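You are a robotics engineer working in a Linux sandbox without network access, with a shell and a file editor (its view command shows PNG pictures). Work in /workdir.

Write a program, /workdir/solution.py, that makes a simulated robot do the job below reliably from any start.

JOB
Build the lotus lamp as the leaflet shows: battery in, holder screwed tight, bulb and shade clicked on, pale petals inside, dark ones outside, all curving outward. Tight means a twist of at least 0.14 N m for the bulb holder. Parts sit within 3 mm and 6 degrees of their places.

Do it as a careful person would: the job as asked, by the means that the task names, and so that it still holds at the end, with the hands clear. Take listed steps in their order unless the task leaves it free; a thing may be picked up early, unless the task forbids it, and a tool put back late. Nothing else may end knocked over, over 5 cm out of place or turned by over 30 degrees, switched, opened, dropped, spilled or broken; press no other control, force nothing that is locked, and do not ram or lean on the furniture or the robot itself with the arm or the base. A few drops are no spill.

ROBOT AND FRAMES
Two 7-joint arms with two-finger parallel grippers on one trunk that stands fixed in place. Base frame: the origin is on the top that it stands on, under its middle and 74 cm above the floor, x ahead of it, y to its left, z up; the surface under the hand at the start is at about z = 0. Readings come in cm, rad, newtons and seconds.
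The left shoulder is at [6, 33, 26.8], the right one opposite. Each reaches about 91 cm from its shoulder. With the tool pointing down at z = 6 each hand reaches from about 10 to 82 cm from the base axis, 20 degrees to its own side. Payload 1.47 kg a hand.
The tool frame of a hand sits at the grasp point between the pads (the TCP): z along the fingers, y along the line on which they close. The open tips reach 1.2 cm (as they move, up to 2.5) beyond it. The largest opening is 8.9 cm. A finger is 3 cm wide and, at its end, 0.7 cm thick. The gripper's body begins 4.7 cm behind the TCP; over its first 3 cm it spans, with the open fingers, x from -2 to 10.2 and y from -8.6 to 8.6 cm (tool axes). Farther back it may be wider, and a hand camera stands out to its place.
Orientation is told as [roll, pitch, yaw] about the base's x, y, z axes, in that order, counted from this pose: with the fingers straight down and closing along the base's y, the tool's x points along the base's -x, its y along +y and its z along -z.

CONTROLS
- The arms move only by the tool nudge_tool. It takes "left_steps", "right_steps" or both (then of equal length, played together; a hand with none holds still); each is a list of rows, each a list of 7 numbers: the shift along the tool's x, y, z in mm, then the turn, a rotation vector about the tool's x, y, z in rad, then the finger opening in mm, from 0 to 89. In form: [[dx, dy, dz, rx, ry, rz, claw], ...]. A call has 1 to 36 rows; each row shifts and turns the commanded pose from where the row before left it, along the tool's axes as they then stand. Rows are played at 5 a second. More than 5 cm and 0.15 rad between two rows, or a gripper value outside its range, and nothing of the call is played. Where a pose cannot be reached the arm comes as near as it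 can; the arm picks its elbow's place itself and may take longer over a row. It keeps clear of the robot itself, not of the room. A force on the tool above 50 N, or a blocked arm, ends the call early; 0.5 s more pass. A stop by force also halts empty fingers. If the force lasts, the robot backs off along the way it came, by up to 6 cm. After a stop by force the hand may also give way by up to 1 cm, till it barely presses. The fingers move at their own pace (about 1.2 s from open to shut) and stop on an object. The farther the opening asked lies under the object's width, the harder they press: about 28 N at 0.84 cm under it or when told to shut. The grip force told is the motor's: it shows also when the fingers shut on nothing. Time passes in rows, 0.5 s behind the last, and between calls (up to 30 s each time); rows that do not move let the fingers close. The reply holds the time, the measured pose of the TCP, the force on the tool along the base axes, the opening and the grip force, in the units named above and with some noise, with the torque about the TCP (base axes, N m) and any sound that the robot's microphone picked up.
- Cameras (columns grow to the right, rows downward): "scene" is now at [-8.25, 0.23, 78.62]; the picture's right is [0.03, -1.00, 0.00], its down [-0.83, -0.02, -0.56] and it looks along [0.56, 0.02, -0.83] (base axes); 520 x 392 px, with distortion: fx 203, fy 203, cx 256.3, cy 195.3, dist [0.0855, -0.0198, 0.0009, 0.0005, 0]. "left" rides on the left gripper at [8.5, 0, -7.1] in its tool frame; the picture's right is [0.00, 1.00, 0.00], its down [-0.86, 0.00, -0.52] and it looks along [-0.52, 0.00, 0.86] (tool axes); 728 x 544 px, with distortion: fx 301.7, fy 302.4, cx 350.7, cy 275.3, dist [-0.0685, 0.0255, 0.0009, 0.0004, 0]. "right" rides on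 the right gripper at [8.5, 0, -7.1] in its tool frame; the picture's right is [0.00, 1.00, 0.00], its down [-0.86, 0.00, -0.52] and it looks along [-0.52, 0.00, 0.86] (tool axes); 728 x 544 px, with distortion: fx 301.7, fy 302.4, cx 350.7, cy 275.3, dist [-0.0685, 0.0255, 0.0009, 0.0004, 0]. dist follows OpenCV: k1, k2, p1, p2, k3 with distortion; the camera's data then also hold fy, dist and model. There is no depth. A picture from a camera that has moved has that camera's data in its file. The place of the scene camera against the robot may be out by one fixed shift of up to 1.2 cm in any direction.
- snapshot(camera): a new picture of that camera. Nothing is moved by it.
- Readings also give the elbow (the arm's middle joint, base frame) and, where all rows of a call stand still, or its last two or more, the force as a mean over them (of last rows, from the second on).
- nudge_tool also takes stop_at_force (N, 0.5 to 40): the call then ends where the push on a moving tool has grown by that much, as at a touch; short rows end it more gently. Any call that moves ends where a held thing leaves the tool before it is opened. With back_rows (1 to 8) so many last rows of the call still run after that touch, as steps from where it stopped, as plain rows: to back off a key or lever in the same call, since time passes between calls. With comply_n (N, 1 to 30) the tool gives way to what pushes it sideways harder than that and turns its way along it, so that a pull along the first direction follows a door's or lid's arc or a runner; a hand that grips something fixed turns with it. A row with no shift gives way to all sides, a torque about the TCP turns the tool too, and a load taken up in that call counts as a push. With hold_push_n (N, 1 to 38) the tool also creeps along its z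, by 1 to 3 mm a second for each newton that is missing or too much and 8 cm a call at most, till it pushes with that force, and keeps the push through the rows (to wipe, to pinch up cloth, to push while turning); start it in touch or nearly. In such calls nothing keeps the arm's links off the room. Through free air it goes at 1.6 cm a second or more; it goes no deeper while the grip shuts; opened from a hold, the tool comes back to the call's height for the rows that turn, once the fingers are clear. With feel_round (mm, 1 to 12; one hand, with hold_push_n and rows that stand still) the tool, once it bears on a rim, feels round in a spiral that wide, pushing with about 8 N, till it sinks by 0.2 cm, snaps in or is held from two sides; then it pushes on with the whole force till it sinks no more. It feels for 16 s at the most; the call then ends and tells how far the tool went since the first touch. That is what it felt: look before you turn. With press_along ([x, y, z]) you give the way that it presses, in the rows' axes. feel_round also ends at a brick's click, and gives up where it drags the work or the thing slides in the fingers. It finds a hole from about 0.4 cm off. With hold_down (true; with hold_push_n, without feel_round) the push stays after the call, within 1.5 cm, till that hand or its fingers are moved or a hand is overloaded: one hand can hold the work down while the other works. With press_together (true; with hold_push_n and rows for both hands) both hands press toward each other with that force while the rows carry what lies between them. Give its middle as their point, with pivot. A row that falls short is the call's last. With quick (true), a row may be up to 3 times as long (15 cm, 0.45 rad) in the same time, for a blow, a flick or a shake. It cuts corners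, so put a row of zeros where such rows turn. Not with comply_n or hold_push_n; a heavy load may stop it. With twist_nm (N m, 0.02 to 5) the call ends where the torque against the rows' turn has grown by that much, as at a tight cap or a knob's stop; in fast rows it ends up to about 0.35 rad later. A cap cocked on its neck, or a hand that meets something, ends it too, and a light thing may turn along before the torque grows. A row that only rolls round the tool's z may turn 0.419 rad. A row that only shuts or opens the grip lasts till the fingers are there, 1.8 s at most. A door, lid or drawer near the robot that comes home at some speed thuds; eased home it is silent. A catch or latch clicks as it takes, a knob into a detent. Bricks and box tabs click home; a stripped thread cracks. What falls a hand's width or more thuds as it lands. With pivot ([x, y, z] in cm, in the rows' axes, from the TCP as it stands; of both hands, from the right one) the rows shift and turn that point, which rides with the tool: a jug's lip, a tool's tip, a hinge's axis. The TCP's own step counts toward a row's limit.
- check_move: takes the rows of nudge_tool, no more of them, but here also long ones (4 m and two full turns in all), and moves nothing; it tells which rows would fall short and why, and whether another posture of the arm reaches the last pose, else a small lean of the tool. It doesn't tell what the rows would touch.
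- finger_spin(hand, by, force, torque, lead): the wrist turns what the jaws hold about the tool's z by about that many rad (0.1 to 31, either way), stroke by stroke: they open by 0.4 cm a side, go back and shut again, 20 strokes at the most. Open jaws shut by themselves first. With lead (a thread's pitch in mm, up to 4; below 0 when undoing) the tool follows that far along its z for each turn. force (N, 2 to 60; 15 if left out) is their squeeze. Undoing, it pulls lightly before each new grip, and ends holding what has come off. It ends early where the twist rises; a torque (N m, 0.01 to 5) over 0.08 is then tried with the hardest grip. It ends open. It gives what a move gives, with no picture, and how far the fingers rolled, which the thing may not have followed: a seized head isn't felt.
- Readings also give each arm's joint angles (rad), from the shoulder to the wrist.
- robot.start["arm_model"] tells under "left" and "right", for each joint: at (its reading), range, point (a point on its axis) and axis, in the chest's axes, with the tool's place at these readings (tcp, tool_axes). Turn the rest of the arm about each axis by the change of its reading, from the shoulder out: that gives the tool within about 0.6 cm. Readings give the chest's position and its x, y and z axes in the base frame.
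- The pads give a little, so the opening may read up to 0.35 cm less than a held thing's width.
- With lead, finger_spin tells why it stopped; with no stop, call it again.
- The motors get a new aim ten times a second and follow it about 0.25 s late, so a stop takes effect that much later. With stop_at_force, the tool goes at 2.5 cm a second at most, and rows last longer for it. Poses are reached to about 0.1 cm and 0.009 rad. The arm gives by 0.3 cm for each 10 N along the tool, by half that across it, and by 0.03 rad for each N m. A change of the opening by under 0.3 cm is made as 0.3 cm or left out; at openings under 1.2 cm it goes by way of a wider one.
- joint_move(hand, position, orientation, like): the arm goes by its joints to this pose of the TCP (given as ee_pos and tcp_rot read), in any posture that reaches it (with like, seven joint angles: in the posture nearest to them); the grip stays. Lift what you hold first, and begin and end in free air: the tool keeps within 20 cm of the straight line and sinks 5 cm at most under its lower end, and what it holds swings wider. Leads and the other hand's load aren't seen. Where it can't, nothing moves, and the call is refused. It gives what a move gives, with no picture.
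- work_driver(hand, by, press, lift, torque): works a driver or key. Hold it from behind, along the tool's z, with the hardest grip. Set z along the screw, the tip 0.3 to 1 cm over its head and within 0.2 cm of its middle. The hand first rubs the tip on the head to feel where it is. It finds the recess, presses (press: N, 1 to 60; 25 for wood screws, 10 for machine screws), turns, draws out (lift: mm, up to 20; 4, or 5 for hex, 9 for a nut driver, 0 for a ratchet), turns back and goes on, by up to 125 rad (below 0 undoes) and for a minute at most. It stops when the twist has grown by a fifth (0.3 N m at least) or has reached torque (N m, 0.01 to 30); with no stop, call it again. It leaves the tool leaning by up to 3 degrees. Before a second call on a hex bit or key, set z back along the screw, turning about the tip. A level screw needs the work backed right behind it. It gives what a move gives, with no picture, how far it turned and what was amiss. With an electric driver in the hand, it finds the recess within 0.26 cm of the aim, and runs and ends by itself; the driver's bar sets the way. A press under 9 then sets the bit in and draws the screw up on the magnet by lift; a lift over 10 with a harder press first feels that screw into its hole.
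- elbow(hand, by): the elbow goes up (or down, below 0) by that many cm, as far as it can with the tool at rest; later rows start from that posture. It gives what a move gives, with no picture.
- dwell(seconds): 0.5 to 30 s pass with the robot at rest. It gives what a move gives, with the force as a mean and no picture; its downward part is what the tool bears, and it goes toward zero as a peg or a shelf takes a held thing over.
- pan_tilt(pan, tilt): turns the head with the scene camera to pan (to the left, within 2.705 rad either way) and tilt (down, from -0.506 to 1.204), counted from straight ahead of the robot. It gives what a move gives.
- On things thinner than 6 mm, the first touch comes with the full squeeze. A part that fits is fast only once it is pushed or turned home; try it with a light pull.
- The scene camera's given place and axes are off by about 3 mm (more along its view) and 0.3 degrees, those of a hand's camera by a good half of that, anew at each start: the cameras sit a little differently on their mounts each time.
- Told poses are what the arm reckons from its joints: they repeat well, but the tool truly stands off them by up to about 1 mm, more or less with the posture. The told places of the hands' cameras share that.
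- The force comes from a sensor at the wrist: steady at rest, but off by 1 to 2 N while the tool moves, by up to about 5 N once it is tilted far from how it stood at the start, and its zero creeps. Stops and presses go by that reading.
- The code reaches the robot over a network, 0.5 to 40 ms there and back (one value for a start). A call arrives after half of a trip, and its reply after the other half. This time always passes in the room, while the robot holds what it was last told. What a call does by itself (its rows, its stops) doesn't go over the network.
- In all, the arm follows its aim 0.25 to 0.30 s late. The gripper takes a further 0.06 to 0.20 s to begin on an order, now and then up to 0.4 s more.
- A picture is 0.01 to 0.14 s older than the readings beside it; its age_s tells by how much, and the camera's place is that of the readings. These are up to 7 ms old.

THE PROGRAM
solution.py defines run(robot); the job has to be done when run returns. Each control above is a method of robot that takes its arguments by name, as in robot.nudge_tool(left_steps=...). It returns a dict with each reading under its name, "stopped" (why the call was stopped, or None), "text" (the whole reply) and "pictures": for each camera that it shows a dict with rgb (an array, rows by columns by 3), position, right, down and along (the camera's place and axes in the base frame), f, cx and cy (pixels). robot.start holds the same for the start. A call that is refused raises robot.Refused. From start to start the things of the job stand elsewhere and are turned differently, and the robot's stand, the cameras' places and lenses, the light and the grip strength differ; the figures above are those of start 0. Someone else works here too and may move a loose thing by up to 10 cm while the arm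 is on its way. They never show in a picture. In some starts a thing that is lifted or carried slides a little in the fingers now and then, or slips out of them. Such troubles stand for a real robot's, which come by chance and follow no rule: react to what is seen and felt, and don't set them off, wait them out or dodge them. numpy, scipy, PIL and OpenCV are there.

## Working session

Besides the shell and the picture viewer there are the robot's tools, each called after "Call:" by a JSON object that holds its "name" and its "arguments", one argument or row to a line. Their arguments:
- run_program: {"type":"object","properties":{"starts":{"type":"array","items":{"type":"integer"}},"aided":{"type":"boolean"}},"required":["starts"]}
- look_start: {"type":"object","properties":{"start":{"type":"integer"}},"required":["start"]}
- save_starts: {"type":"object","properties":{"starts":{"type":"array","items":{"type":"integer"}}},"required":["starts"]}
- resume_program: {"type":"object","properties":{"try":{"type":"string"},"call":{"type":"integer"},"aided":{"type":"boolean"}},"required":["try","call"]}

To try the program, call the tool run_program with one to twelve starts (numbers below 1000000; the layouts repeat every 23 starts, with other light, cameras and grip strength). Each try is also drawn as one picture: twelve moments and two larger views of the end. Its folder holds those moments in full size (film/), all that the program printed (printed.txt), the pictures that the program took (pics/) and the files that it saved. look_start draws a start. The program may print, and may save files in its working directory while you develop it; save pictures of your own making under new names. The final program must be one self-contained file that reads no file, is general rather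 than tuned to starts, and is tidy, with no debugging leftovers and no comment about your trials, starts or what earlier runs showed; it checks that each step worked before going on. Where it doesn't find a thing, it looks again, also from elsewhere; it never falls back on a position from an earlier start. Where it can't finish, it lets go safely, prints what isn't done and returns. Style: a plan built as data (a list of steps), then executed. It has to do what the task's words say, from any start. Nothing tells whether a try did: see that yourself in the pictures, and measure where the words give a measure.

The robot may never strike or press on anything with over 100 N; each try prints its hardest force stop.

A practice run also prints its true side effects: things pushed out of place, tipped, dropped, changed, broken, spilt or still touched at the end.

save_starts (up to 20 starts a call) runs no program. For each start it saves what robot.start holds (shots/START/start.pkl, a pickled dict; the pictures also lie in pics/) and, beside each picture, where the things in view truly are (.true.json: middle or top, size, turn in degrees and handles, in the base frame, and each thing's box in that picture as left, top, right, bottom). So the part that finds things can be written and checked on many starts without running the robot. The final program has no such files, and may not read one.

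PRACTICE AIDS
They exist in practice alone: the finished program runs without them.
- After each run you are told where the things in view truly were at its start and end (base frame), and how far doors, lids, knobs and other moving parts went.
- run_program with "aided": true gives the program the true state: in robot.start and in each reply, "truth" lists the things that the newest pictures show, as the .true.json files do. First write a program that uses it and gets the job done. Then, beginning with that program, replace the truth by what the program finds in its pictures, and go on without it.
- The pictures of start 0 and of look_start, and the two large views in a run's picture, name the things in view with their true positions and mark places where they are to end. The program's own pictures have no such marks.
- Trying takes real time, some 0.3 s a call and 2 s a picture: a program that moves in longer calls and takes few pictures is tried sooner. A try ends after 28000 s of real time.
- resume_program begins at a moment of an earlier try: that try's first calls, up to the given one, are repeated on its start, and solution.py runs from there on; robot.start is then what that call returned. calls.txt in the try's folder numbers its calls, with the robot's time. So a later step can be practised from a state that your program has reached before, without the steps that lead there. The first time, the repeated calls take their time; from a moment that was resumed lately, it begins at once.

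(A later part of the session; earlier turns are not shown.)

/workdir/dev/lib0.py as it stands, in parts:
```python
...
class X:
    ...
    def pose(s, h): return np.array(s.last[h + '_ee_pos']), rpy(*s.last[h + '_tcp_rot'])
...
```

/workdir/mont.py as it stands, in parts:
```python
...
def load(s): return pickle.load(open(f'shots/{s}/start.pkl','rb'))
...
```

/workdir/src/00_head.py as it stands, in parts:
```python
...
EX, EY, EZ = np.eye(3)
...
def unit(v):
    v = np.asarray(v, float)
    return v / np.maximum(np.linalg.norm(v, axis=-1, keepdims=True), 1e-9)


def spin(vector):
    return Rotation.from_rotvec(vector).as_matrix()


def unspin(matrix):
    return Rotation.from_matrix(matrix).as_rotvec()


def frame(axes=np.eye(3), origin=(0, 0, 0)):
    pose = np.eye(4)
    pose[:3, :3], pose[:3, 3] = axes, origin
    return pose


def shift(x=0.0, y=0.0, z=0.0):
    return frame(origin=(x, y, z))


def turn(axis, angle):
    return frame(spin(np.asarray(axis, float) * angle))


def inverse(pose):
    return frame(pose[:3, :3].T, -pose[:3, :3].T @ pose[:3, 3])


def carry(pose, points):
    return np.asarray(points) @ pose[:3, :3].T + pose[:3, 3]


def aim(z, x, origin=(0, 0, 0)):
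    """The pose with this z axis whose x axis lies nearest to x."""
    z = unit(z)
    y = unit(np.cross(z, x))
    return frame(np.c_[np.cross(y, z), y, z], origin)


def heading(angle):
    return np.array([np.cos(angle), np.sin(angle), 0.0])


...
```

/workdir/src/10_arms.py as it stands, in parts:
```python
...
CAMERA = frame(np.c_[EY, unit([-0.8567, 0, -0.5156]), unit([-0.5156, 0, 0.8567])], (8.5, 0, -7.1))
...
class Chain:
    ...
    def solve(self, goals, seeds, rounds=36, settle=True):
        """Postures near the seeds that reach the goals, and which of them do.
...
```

View /workdir/v/a.png

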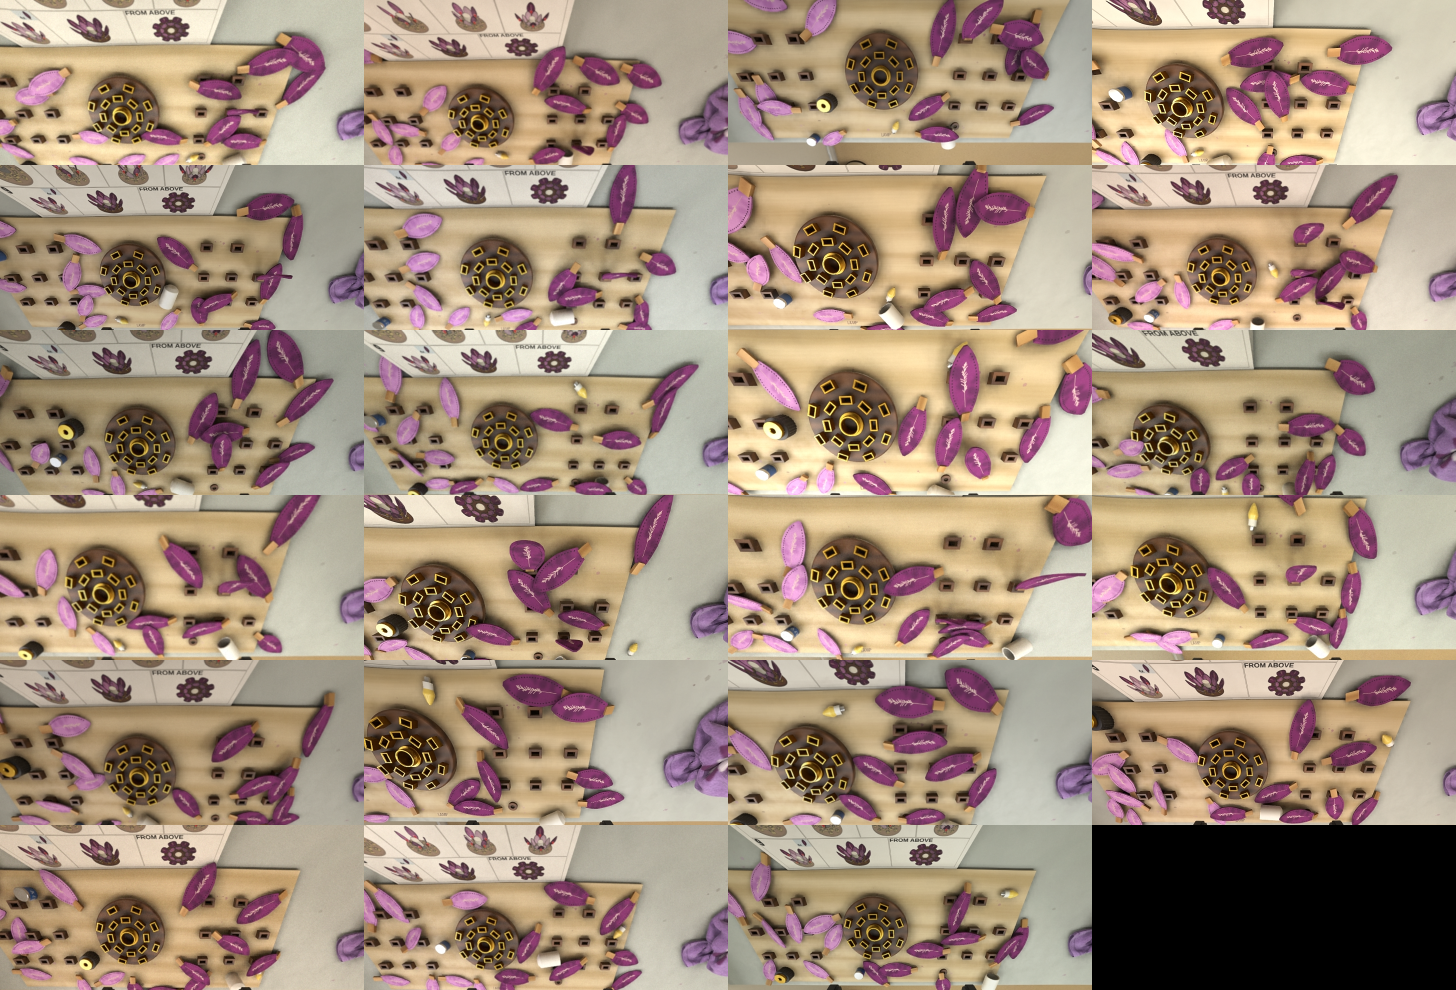

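```bash
cd /workdir && cat > src/20_shapes.py <<'E'
# ---------------------------------------------------------------------------- shapes

# Each material's range of purpleness, warmth and lightness (logarithms, see View.colours).
MATERIALS = {
    'pale': ((0.3, 1.35), (-0.25, 0.5), (4.0, 9)),
    'dark': ((1.15, 9), (-0.1, 0.8), (3.0, 9)),
    'tab': ((-0.35, 0.15), (0.55, 1.1), (3.9, 9)),
    'brass': ((-9, -0.35), (0.7, 9), (3.0, 9)),
    'flame': ((-9, -0.4), (0.7, 9), (4.3, 9)),
    'blue': ((-0.4, 0.4), (-9, -0.2), (2.5, 9)),
    'white': ((-0.15, 0.15), (-0.05, 0.3), (4.6, 9)),
    'steel': ((-0.25, 0.15), (-0.1, 0.5), (3.8, 9)),
    'black': ((-0.25, 0.25), (-0.2, 0.3), (0, 4.3)),
    'brown': ((-0.1, 0.35), (0.35, 0.9), (3.0, 4.8)),
}
NAMES = list(MATERIALS)
RANGES = np.array(list(MATERIALS.values()), np.float32)


def likeness(colours, material):
    """How well the colours fit a material (a name, or one number for each colour), from 0 to 1."""
    limits = RANGES[NAMES.index(material) if isinstance(material, str) else material]
    inside = np.minimum(colours - limits[..., 0], limits[..., 1] - colours)
    return np.clip(0.5 + inside / np.float32([0.25, 0.16, 0.4]), 0, 1).prod(-1)


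class Shape:
    """A solid made of rings of points along its z axis, with a material for each band between two rings."""

    def __init__(self, rings, materials):
        rings = np.asarray(rings, float)
        count, around = rings.shape[:2]
        index = np.arange(count * around).reshape(count, around)
        beside = np.roll(index, -1, 1)
        self.points = rings.reshape(-1, 3)
        self.faces = np.stack([index[:-1], beside[:-1], beside[1:], index[1:]], -1).reshape(-1, 4)
        self.materials = np.repeat([NAMES.index(name) for name in materials], around)
        a, b, c, d = self.points[self.faces].transpose(1, 0, 2)
        self.centres, self.normals = (a + b + c + d) / 4, unit(np.cross(c - a, d - b))
        self.middle = (self.points.min(0) + self.points.max(0)) / 2

        edges = np.r_[np.stack([index[1:-1], beside[1:-1], index[:-2], index[1:-1]], -1).reshape(-1, 4),
                      np.stack([beside[:-1], beside[1:], index[:-1], beside[:-1]], -1).reshape(-1, 4)]
        lengths = np.linalg.norm(self.points[edges[:, 0]] - self.points[edges[:, 1]], axis=1)
        counts = np.ceil(lengths / 0.4 - 0.2).astype(int)
        share = np.concatenate([(np.arange(n) + 0.5) / n for n in counts if n])[:, None]
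        edges = np.repeat(edges, counts, 0)
        first, last = self.points[edges[:, 0]], self.points[edges[:, 1]]
        self.marks, self.runs, self.sides = first + share * (last - first), unit(last - first), edges[:, 2:]
        self.mark_edges = edges[:, :2], share

        u, v = np.meshgrid(*[np.linspace(0, 1, 25)] * 2)
        weights = np.stack([(1 - u) * (1 - v), u * (1 - v), u * v, (1 - u) * v], -1).reshape(-1, 4)
        skin = (weights @ self.points[self.faces]).reshape(-1, 3) if False else self.marks
        self.skin = skin[np.unique(np.round(skin / 0.4), axis=0, return_index=True)[1]]


def turned(profile, around=20):
    """A round solid from (height, radius, material of the band up to there)."""
    circle = np.array([heading(angle) for angle in np.arange(around) * 2 * np.pi / around])
    return Shape([z * EZ + r * circle for z, r, _ in profile], [material for *_, material in profile[1:]])


def box_ring(centre, half_width, half_depth, normal=EY):
    return [centre + x * half_width * EX + y * half_depth * normal for x, y in ((1, 1), (-1, 1), (-1, -1), (1, -1))]


E
cat > src/30_views.py <<'E'
# ---------------------------------------------------------------------------- pictures

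class View:
    """A picture of a hand camera, with the pose that it was taken from."""

    def __init__(self, picture, mount=np.eye(4), tint=(0, 0, 0)):
        axes = np.array([picture['right'], picture['down'], picture['along']], float).T
        self.told = frame(spin(unspin(axes)), picture['position'])
        self.pose = self.told @ mount
        self.rgb, self.tint = picture['rgb'], np.float32(tint)
        self.lens = np.array([[picture['f'], 0, picture['cx']], [0, picture['fy'], picture['cy']], [0, 0, 1]])
        self.dist = np.array(picture['dist'], float)
        self.free = np.ones(self.rgb.shape[:2], np.uint8)

    place = property(lambda self: self.pose[:3, 3])

    def project(self, points):
        local = (points - self.place) @ self.pose[:3, :3]
        depth = np.maximum(local[..., 2], 0.1)
        x, y = np.clip(local[..., 0] / depth, -2, 2), np.clip(local[..., 1] / depth, -2, 2)
        k1, k2, p1, p2, k3 = self.dist
        r = x * x + y * y
        grow = 1 + r * (k1 + r * (k2 + r * k3)) + 2 * (p1 * y + p2 * x)
        return np.stack([self.lens[0, 0] * (x * grow + p2 * r) + self.lens[0, 2],
                         self.lens[1, 1] * (y * grow + p1 * r) + self.lens[1, 2]], -1)

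    def rays(self, pixels):
        flat = cv2.undistortPoints(np.array(pixels, float).reshape(-1, 1, 2), self.lens, self.dist)[:, 0]
        return unit(np.c_[flat, np.ones(len(flat))] @ self.pose[:3, :3].T)

    def at_height(self, pixels, z):
        rays = self.rays(pixels)
        return self.place + rays * ((z - self.place[2]) / np.minimum(rays[:, 2], -0.05))[:, None]

    def colours(self, pixels=None):
        """Purpleness, warmth and lightness at the pixels, or everywhere."""
        rgb = self.rgb if pixels is None else sample(self.rgb, pixels)
        mix = np.float32([[1, 1, 1 / 3], [-2, 0, 1 / 3], [1, -1, 1 / 3]])
        return np.log(rgb + np.float32(8)) @ mix - self.tint

    def sees(self, points):
        return sample(self.free, self.project(points)) > 0


def sample(image, pixels):
    """The image's values at these places; zero outside of it."""
    if not pixels.size:
        return np.zeros(pixels.shape[:-1] + image.shape[2:], image.dtype)
    grid = pixels.astype(np.float32).reshape(-1, pixels.shape[-2], 2)
    return cv2.remap(image, grid, None, cv2.INTER_LINEAR).reshape(pixels.shape[:-1] + image.shape[2:])


def paint(view, shape, pose):
    """A picture of the shape's materials (numbered from 1), and which of its faces are turned to the camera."""
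    to_camera = carry(inverse(pose), view.place) - shape.centres
    front = np.sum(to_camera * shape.normals, 1) > 0
    corners = np.round(view.project(carry(pose, shape.points)) * 8).astype(np.int32)[shape.faces]
    image = np.zeros(view.free.shape, np.uint8)
    for face in np.flatnonzero(front)[np.argsort(-np.sum(to_camera[front] ** 2, 1))]:
        cv2.fillConvexPoly(image, corners[face], int(shape.materials[face]) + 1, 8, 3)
    return image, front


def outline(view, shape, pose):
    """The shape's visible edges: marks, their outward normals in the picture, and the material inside."""
    image, front = paint(view, shape, pose)
    one, two = shape.sides.T
    rim = front[one] != front[two]
    seam = front[one] & front[two] & (shape.materials[one] != shape.materials[two])
    marks = np.flatnonzero(rim | seam)
    one, two = one[marks], two[marks]
    inner = np.where(front[one] & (~front[two] | (shape.materials[one] < shape.materials[two])), one, two)
    outward = np.where(rim[marks, None], shape.normals[one] + shape.normals[two],
                       shape.centres[one + two - inner] - shape.centres[inner])
    spots = shape.marks[marks]
    pixels, ahead, out = view.project(carry(pose, [spots, spots + 0.1 * shape.runs[marks], spots + 0.05 * outward]))
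    normals = unit(ahead - pixels) @ [[0, 1], [-1, 0]]
    normals *= np.sign(np.sum(normals * (out - pixels), 1, keepdims=True))
    material = shape.materials[inner]
    probes = np.round(pixels + np.array([-1.2, 2.0, 5.0, -4.0])[:, None, None] * normals)
    within, without = sample(image, probes[:2])
    keep = (within == material + 1) & (without != material + 1) & sample(view.free, probes).all(0)
    return marks[keep], pixels[keep], normals[keep], material[keep]


def find_edges(view, pixels, normals, material, reach):
    """Where along each normal the material ends, in pixels, and how clear that edge is."""
    steps = np.arange(-reach - 2, reach + 2.1, 0.5)
    line = pixels[:, None] + steps[:, None] * normals[:, None]
    rgb = ndimage.gaussian_filter1d(sample(view.rgb, line).astype(np.float32), 1.2, 1)
    like = likeness(view.colours(line), material[:, None])
    change = rgb[:, 5:-3] - rgb[:, 3:-5]
    level = rgb[:, 4:-4].mean(-1) + 40
    grey = change.mean(-1)
    contrast = np.sqrt(grey ** 2 + 2 * ((change - grey[..., None]) ** 2).sum(-1)) / level
    clarity = np.sqrt(contrast) * (0.15 + like[:, :-8]) * (1 - 0.55 * like[:, 8:])
    peak = (contrast[:, 1:-1] >= contrast[:, :-2]) & (contrast[:, 1:-1] >= contrast[:, 2:])
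    steps, clarity = steps[5:-5], clarity[:, 1:-1] * peak
    rows, best = np.arange(len(pixels)), np.argmax(clarity * np.exp(-0.5 * (steps / reach) ** 2), 1)
    before, at, after = (contrast[rows, best + k] for k in range(3))
    fine = np.clip(0.25 * (before - after) / np.minimum(before - 2 * at + after, -1e-6), -0.5, 0.5)
    return steps[best] + fine, np.minimum(clarity[rows, best] / 0.3, 1)


E
cat > dev/off.py <<'E'
"""offline helpers: loads src/*.py"""
import glob,pickle,sys,time,json
for _f in sorted(glob.glob('/workdir/src/*.py')): exec(compile(open(_f).read(),_f,'exec'))
from scipy.optimize import least_squares
np.set_printoptions(precision=2,suppress=True,linewidth=180)
def pk(f): return pickle.load(open(f,'rb'))
def vw(f,mount=np.eye(4),cut=328):
    v=View(pk('/workdir/runs/'+f+'.pkl'),mount); v.free[cut:]=0; v.name=f; return v
def dpose(d): return frame(spin(d[3:6]),d[:3])
def show(v,items,half=(90,70),sc=2,c=None):
    if c is None: c=v.project(carry(items[0][1],items[0][0].middle))
    x0,y0=np.clip(np.array(c)-half,0,np.array([728,544])-2*np.array(half)).astype(int)
    im=cv2.resize(v.rgb[y0:y0+2*half[1],x0:x0+2*half[0],::-1],None,fx=sc,fy=sc,interpolation=cv2.INTER_CUBIC)
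    for it in items:
        for u in (outline(v,it[0],it[1])[1]-[x0,y0]+.5)*sc-.5: cv2.circle(im,(int(u[0]*16),int(u[1]*16)),12,it[2] if len(it)>2 else (0,255,0),-1,cv2.LINE_AA,4)
    return im
def mont(ims,cols,out='a'):
    h=max(i.shape[0] for i in ims);w=max(i.shape[1] for i in ims)
    ims=[cv2.copyMakeBorder(i,0,h-i.shape[0],0,w-i.shape[1],0) for i in ims]
    while len(ims)%cols: ims.append(np.zeros_like(ims[0]))
    cv2.imwrite(f'/workdir/v/{out}.png',np.vstack([np.hstack(ims[i:i+cols]) for i in range(0,len(ims),cols)]))
def fit_shape(make,x,sig,groups,iters=(8,6,4,3,2,2,2),psig=(3,3,3,.5,.5,.5)):
    """groups: [(pose,[views])]; returns x, poses"""
    x=np.array(x,float);x0=x.copy();poses=[g[0] for g in groups];n=len(x)
    for reach in iters:
        sh=make(x);obs=[];(ed,shr)=sh.mark_edges;mid=shift(*sh.middle)
        for gi,(g,T) in enumerate(zip(groups,poses)):
            for v in g[1]:
                m,p,nr,mat=outline(v,sh,T)
                if len(m)==0: continue
                d,w=find_edges(v,p,nr,mat,reach);obs.append((gi,v,ed[m],shr[m],p+d[:,None]*nr,nr,w))
        def res(y):
            P=make(y[:n]).points;r=[]
            for gi,v,e,s,t,nr,w in obs:
                T=poses[gi]@mid@dpose(y[n+6*gi:])@inverse(mid);r.append(w*((v.project(carry(T,P[e[:,0]]*(1-s)+P[e[:,1]]*s))-t)*nr).sum(1))
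            return np.r_[np.concatenate(r),.3*(y[:n]-x0)/sig,.3*y[n:]/np.tile(psig,len(poses))]
        s=least_squares(res,np.r_[x,np.zeros(6*len(poses))],loss='cauchy',f_scale=reach/4,max_nfev=12);x=s.x[:n]
        poses=[T@mid@dpose(s.x[n+6*i:])@inverse(mid) for i,T in enumerate(poses)]
    print(np.round(x,2).tolist(),'med',np.median(abs(s.fun)))
    return x,poses
def tri(vs,uvs):
    A=np.zeros((3,3));b=np.zeros(3)
    for v,uv in zip(vs,uvs):
        d=v.rays([uv])[0];M=np.eye(3)-np.outer(d,d);A+=M;b+=M@v.place
    return np.linalg.solve(A,b)
E
cat > dev/m_parts.py <<'E'
from off import *
c=lambda x,y,i,j:(200+(x-390*i)/1.3,100+(y-312*j)/1.3)
R='005_start0/';ims=[]
# battery
vs=[vw(R+'bat0'),vw(R+'bat1')];p=tri(vs,[c(189,226,0,0),c(581,251,1,0)]);print(p)
mk=lambda x:turned([(0,0,0),(0,x[0],'steel'),(x[1],x[0],'steel'),(x[2],x[0],'blue'),(x[3],x[0],'steel'),(x[3],0,'steel')])
x,(T,)=fit_shape(mk,[1.5,.6,2.7,3.4],[.2,.5,.5,.01],[(shift(p[0],p[1],p[2]-3.4),vs)],psig=(3,3,3,.001,.001,.001));print(T[:3,3]);ims+=[show(v,[(mk(x),T)]) for v in vs]
vs=[vw(R+'hold0',cut=345),vw(R+'hold1',cut=345)];p=tri(vs,[c(843,285,2,0),c(1246,283,3,0)]);print(p)
mk=lambda x:turned([(0,0,0),(0,x[0],'black'),(x[1],x[0],'black'),(x[1],x[2],'black'),(x[3],x[2],'brass'),(x[3],x[4],'brass'),(x[3]-.01,0,'black')])
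x,(T,)=fit_shape(mk,[2.3,3.4,1.7,p[2]-.95,.5],[.5,.5,.5,.5,.5],[(shift(p[0],p[1],.95),vs)],psig=(3,3,.001,.001,.001,.001));print(T[:3,3]);ims+=[show(v,[(mk(x),T)]) for v in vs]
vs=[vw(R+'bulb0'),vw(R+'bulb1')];a=tri(vs,[c(209,585,0,1),c(636,558,1,1)]);b=tri(vs,[c(302,520,0,1),c(752,494,1,1)]);print(a,b,np.linalg.norm(a-b))
mk=lambda x:turned([(0,0,0),(0,x[0],'steel'),(x[1],x[0],'steel'),(x[1],x[2],'white'),(x[3],x[2],'white'),(x[3]+.5,x[4],'flame'),(x[3]+1,x[5],'flame'),(x[3]+1.8,x[6],'flame'),(x[7],x[8],'flame'),(x[7],0,'flame')])
x,(T,)=fit_shape(mk,[.4,.7,.8,1.8,.95,1,.75,4.6,.2],np.full(9,.3),[(aim(b-a,EZ,a),vs)]);print(T[:3,3],T[:3,2]);ims+=[show(v,[(mk(x),T)],(45,35),4) for v in vs]
vs=[vw(R+'shade0'),vw(R+'shade1')];a=tri(vs,[c(1030,543,2,1),c(1388,543,3,1)]);print(a)
a=vs[0].at_height([c(1030,543,2,1),c(1170,475,2,1)],3.2)
mk=lambda x:turned([(0,0,0),(0,x[0],'white'),(x[1],x[2],'white'),(x[3],x[4],'white'),(x[3],0,'white')])
x,(T,)=fit_shape(mk,[2.3,6,2.3,7,1.4],np.full(5,.5),[(aim(a[1]-a[0],EZ,a[0]),vs)],(12,10,8,6,4,3,2,2));print(T[:3,3],T[:3,2]);ims+=[show(v,[(mk(x),T)],(120,93),1.5) for v in vs]
mont(ims,4)
E
cd dev && python m_parts.py
```

```text
[ 35.64 -37.75   4.14]
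[1.55, 0.61, 2.81, 3.4] med 0.09407586774085111
[ 35.67 -37.78   0.8 ]
[ 63.45 -39.95   4.75]
[2.43, 3.12, 1.78, 3.96, 0.55] med 0.12803348721889257
[ 63.35 -39.91   0.95]
[60.48 13.8   1.79] [57.79 17.58  1.93] 4.638243750563569
[0.18, 0.7, 0.85, 1.83, 1.0, 0.98, 0.69, 4.57, 0.13] med 0.1268291986181616
[60.5  13.95  1.53] [-0.6   0.79  0.1 ]
[61.68 25.84  3.87]
[2.25, 5.87, 2.26, 6.63, 1.4] med 0.11406478236690981
[61.77 25.9   3.07] [-0.48  0.88 -0.  ]
```

View /workdir/v/a.png

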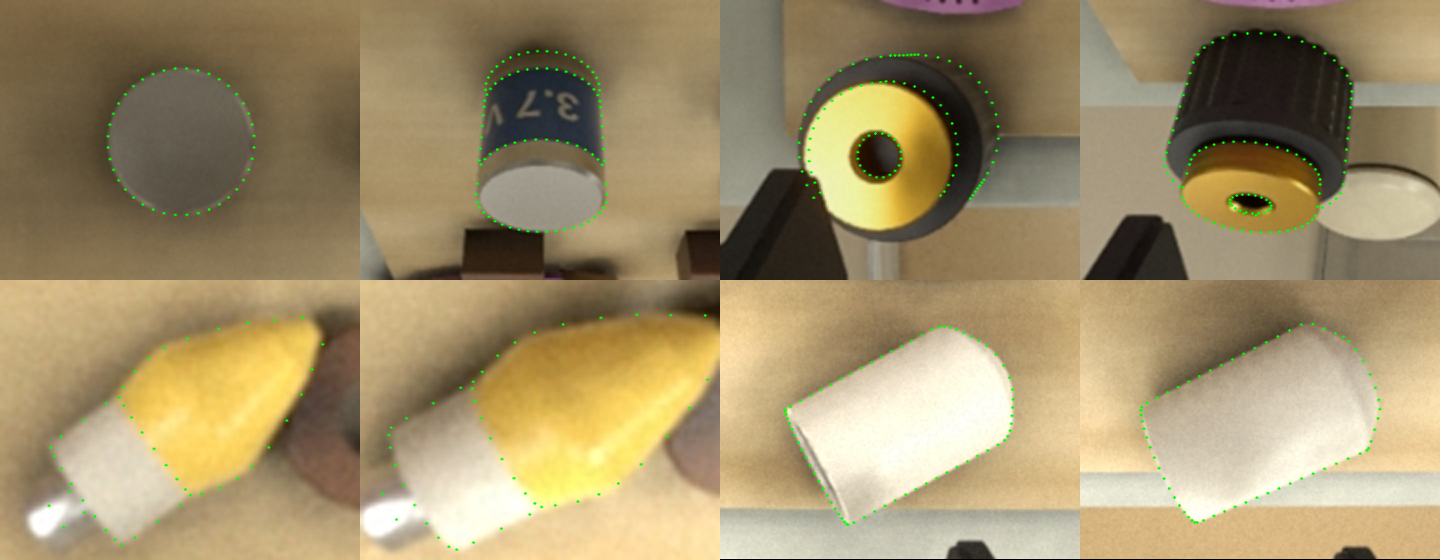

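```bash
cd /workdir/dev
cat > m_petal2.py <<'E'
from off import *
U=np.array([0,.04,.1,.2,.3,.4,.5,.6,.7,.8,.88,.95,1.0])
def mk(s,mat):
    tw,tt,tl,y0,H,a1,a2,a3,t=s[:9];w=s[9:]
    y=y0+a1*U+a2*U**2+a3*U**3;z=tl+H*U;dy=(a1+2*a2*U+3*a3*U**2)/H
    rings=[box_ring(0*EZ,0,0),box_ring(0*EZ,tw/2,tt/2),box_ring(tl*EZ,tw/2,tt/2)]+[box_ring(np.array([0,a,b]),c,t/2,unit([0,1,-d])) for a,b,c,d in zip(y,z,w,dy)]+[box_ring(np.array([0,y[-1],z[-1]]),0,0)]
    return Shape(rings,['tab']*3+[mat]*13)
old=np.load('petal0.npz')
def init(x):
    s=x[6:].copy();s[3]=0;return frame(spin(x[3:6]),x[:3]),s
Tp,sp=init(old['xp']);Td,sd=init(old['xd'])
sig=np.r_[.05,.05,.1,.2,1,3,3,3,.1,np.full(13,.3)]
g1=(Tp,[vw(f'008_start0/p{i}') for i in (0,1,2,4,5,6)])
# in-hand at run 010
vs=[]
for n in('w0','w2'):
    v=vw('010_start0/'+n);v.pose=inverse(pk(f'/workdir/runs/010_start0/{n}.pk'))@v.pose;v.free[:60]=0;vs.append(v)
v=vw('010_start0/s2.5');v.pose=CAMERA;vs.append(v)
a=tri(vs[:2],[(257/.7,(524-381)/.7),((757-510)/.7,(550-381)/.7)]);b=tri(vs[:2],[(250/.7,(502-381)/.7),((752-510)/.7,(521-381)/.7)]);print(a,b,[v.project(a) for v in vs])
T2=aim(b-a,-EX,a)
if (T2[:3,1]@(np.array([0,0,1.])-a))<0: T2=T2@turn(EZ,np.pi)
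print(T2, carry(T2,[0,2.5,10]))
T2=T2@frame(spin(np.cross(unit([0,2.5,10]),unit(carry(inverse(T2),[0,0,1.])))))
xp,Ps=fit_shape(lambda s:mk(s,'pale'),sp,sig,[g1,(T2,vs)],(10,8,6,4,3,2,2,2))
S=mk(xp,'pale');print(S.points.max(0)-S.points.min(0),S.middle,Ps[1],carry(inverse(Ps[1]),[[0,0,2.4],[0,0,0]]))
ims=[show(v,[(S,Ps[0])],(130,100),1.4) for v in g1[1][:5]]+[show(v,[(S,Ps[1])],(130,100),1.4) for v in vs]
g=(Td,[vw(f'008_start0/d{i}') for i in range(5)])
xd,Ps=fit_shape(lambda s:mk(s,'dark'),sd,sig,[g],(8,6,4,3,2,2,2))
S=mk(xd,'dark');print(S.points.max(0)-S.points.min(0),S.middle)
ims+=[show(v,[(S,Ps[0])],(130,100),1.4) for v in g[1][:4]]
mont(ims,4);np.savez('petal1.npz',xp=xp,xd=xd)
E
python m_petal2.py
```

```text
[ 0.17  0.82 10.26] [-0.25  1.11  7.93] [array([367.23, 204.81]), array([352.84, 240.78]), array([363.67, 246.77])]
[[ 0.98  0.   -0.18  0.17]
 [ 0.02 -0.99  0.12  0.82]
 [-0.18 -0.12 -0.98 10.26]
 [ 0.    0.    0.    1.  ]] [-1.6  -0.46  0.18]
[1.58, 0.78, 2.5, 0.08, 9.06, 3.4, -0.47, -0.76, 0.38, 1.16, 1.19, 1.47, 1.76, 1.99, 1.99, 1.95, 1.86, 1.64, 1.31, 0.96, 0.52, 0.16] med 0.24504309599603424
[ 3.99  2.83 11.56] [0.   1.02 5.78] [[ 1.    0.05  0.02  0.04]
 [ 0.05 -0.99  0.14  0.71]
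 [ 0.03 -0.14 -0.99 10.21]
 [ 0.    0.    0.    1.  ]] [[-0.29  1.75  7.64]
 [-0.35  2.08 10.01]]
[1.45, 0.84, 2.43, 0.09, 9.72, 5.73, 1.54, -2.06, 0.35, 1.04, 1.21, 1.47, 1.8, 2.02, 2.08, 1.98, 1.76, 1.47, 0.92, 0.38, -0.26, 0.27] med 0.1656444964449159
[ 4.15  5.88 12.2 ] [0.   2.52 6.1 ]
```

View /workdir/v/a.png

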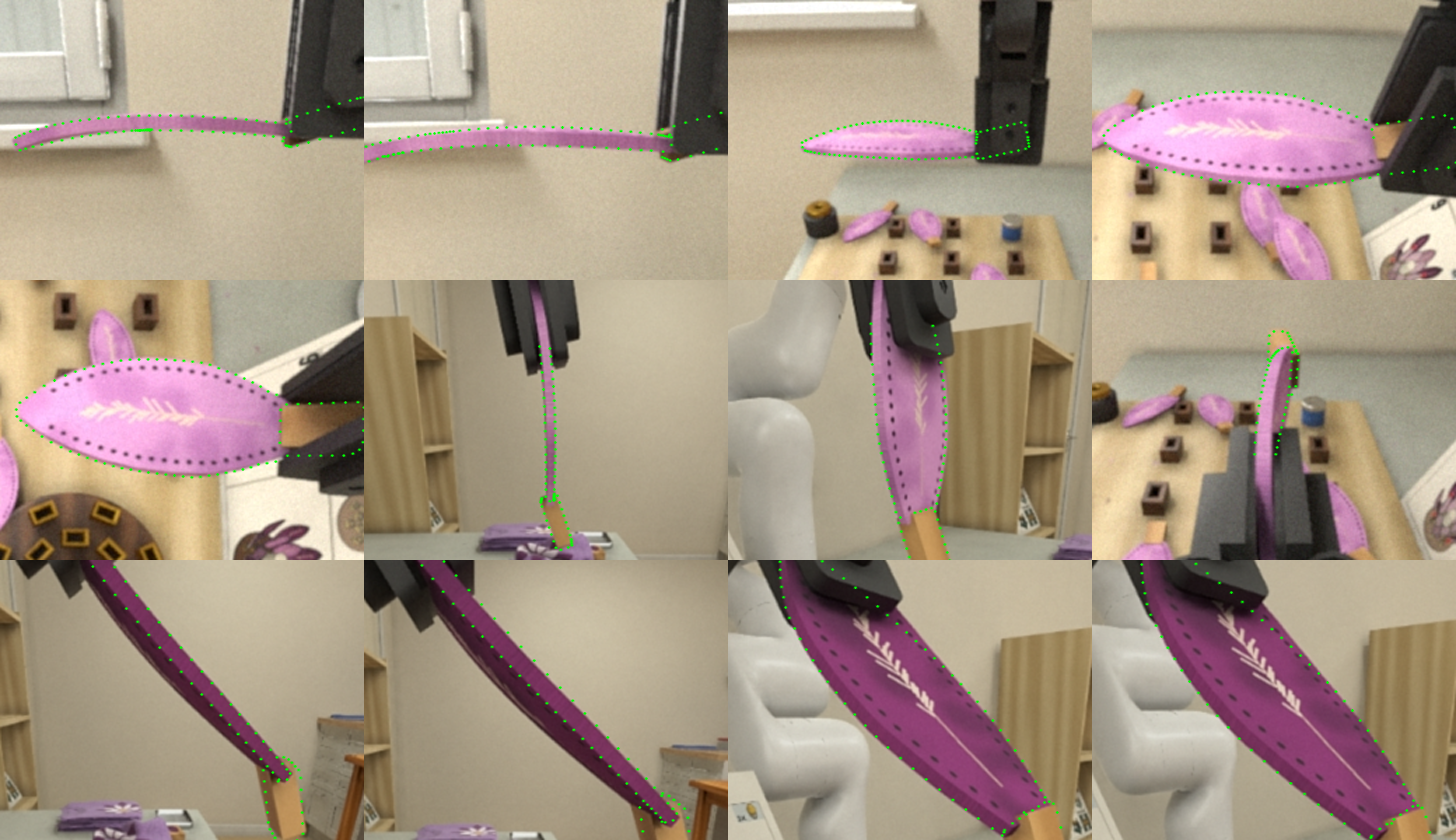

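```bash
cd /workdir/dev && cat > m_lay.py <<'E'
from off import *
def ortho(vs,z,x0=20,x1=70,y0=-54,y1=52,res=14):
    X,Y=np.meshgrid(np.arange(x1,x0,-1/res),np.arange(y1,y0,-1/res),indexing='ij');P=np.stack([X,Y,X*0+z],-1)
    out=np.zeros(X.shape+(3,),np.uint8);best=np.full(X.shape,1e9)
    for v in vs:
        uv=v.project(P);d=np.linalg.norm(P[...,:2]-v.place[:2],axis=-1)+1e9*(sample(v.free,uv)==0);m=d<best;out[m]=sample(v.rgb,uv)[m];best[m]=d[m]
    im=out[...,::-1].copy()
    for x in range(x0,x1,5): cv2.line(im,(0,(x1-x)*res),(14,(x1-x)*res),(0,255,0));cv2.putText(im,str(x),(16,(x1-x)*res+4),0,.4,(0,255,0))
    for y in range(-50,y1,5): cv2.line(im,((y1-y)*res,0),((y1-y)*res,14),(0,255,0));cv2.putText(im,str(y),((y1-y)*res-8,26),0,.4,(0,255,0))
    return im
if __name__=='__main__':
    mont([ortho([vw(f'006_start{s}/s{i}') for i in range(12)],2.9) for s in (2,19)],1)
E
python m_lay.py
```

```text
(no output)
```

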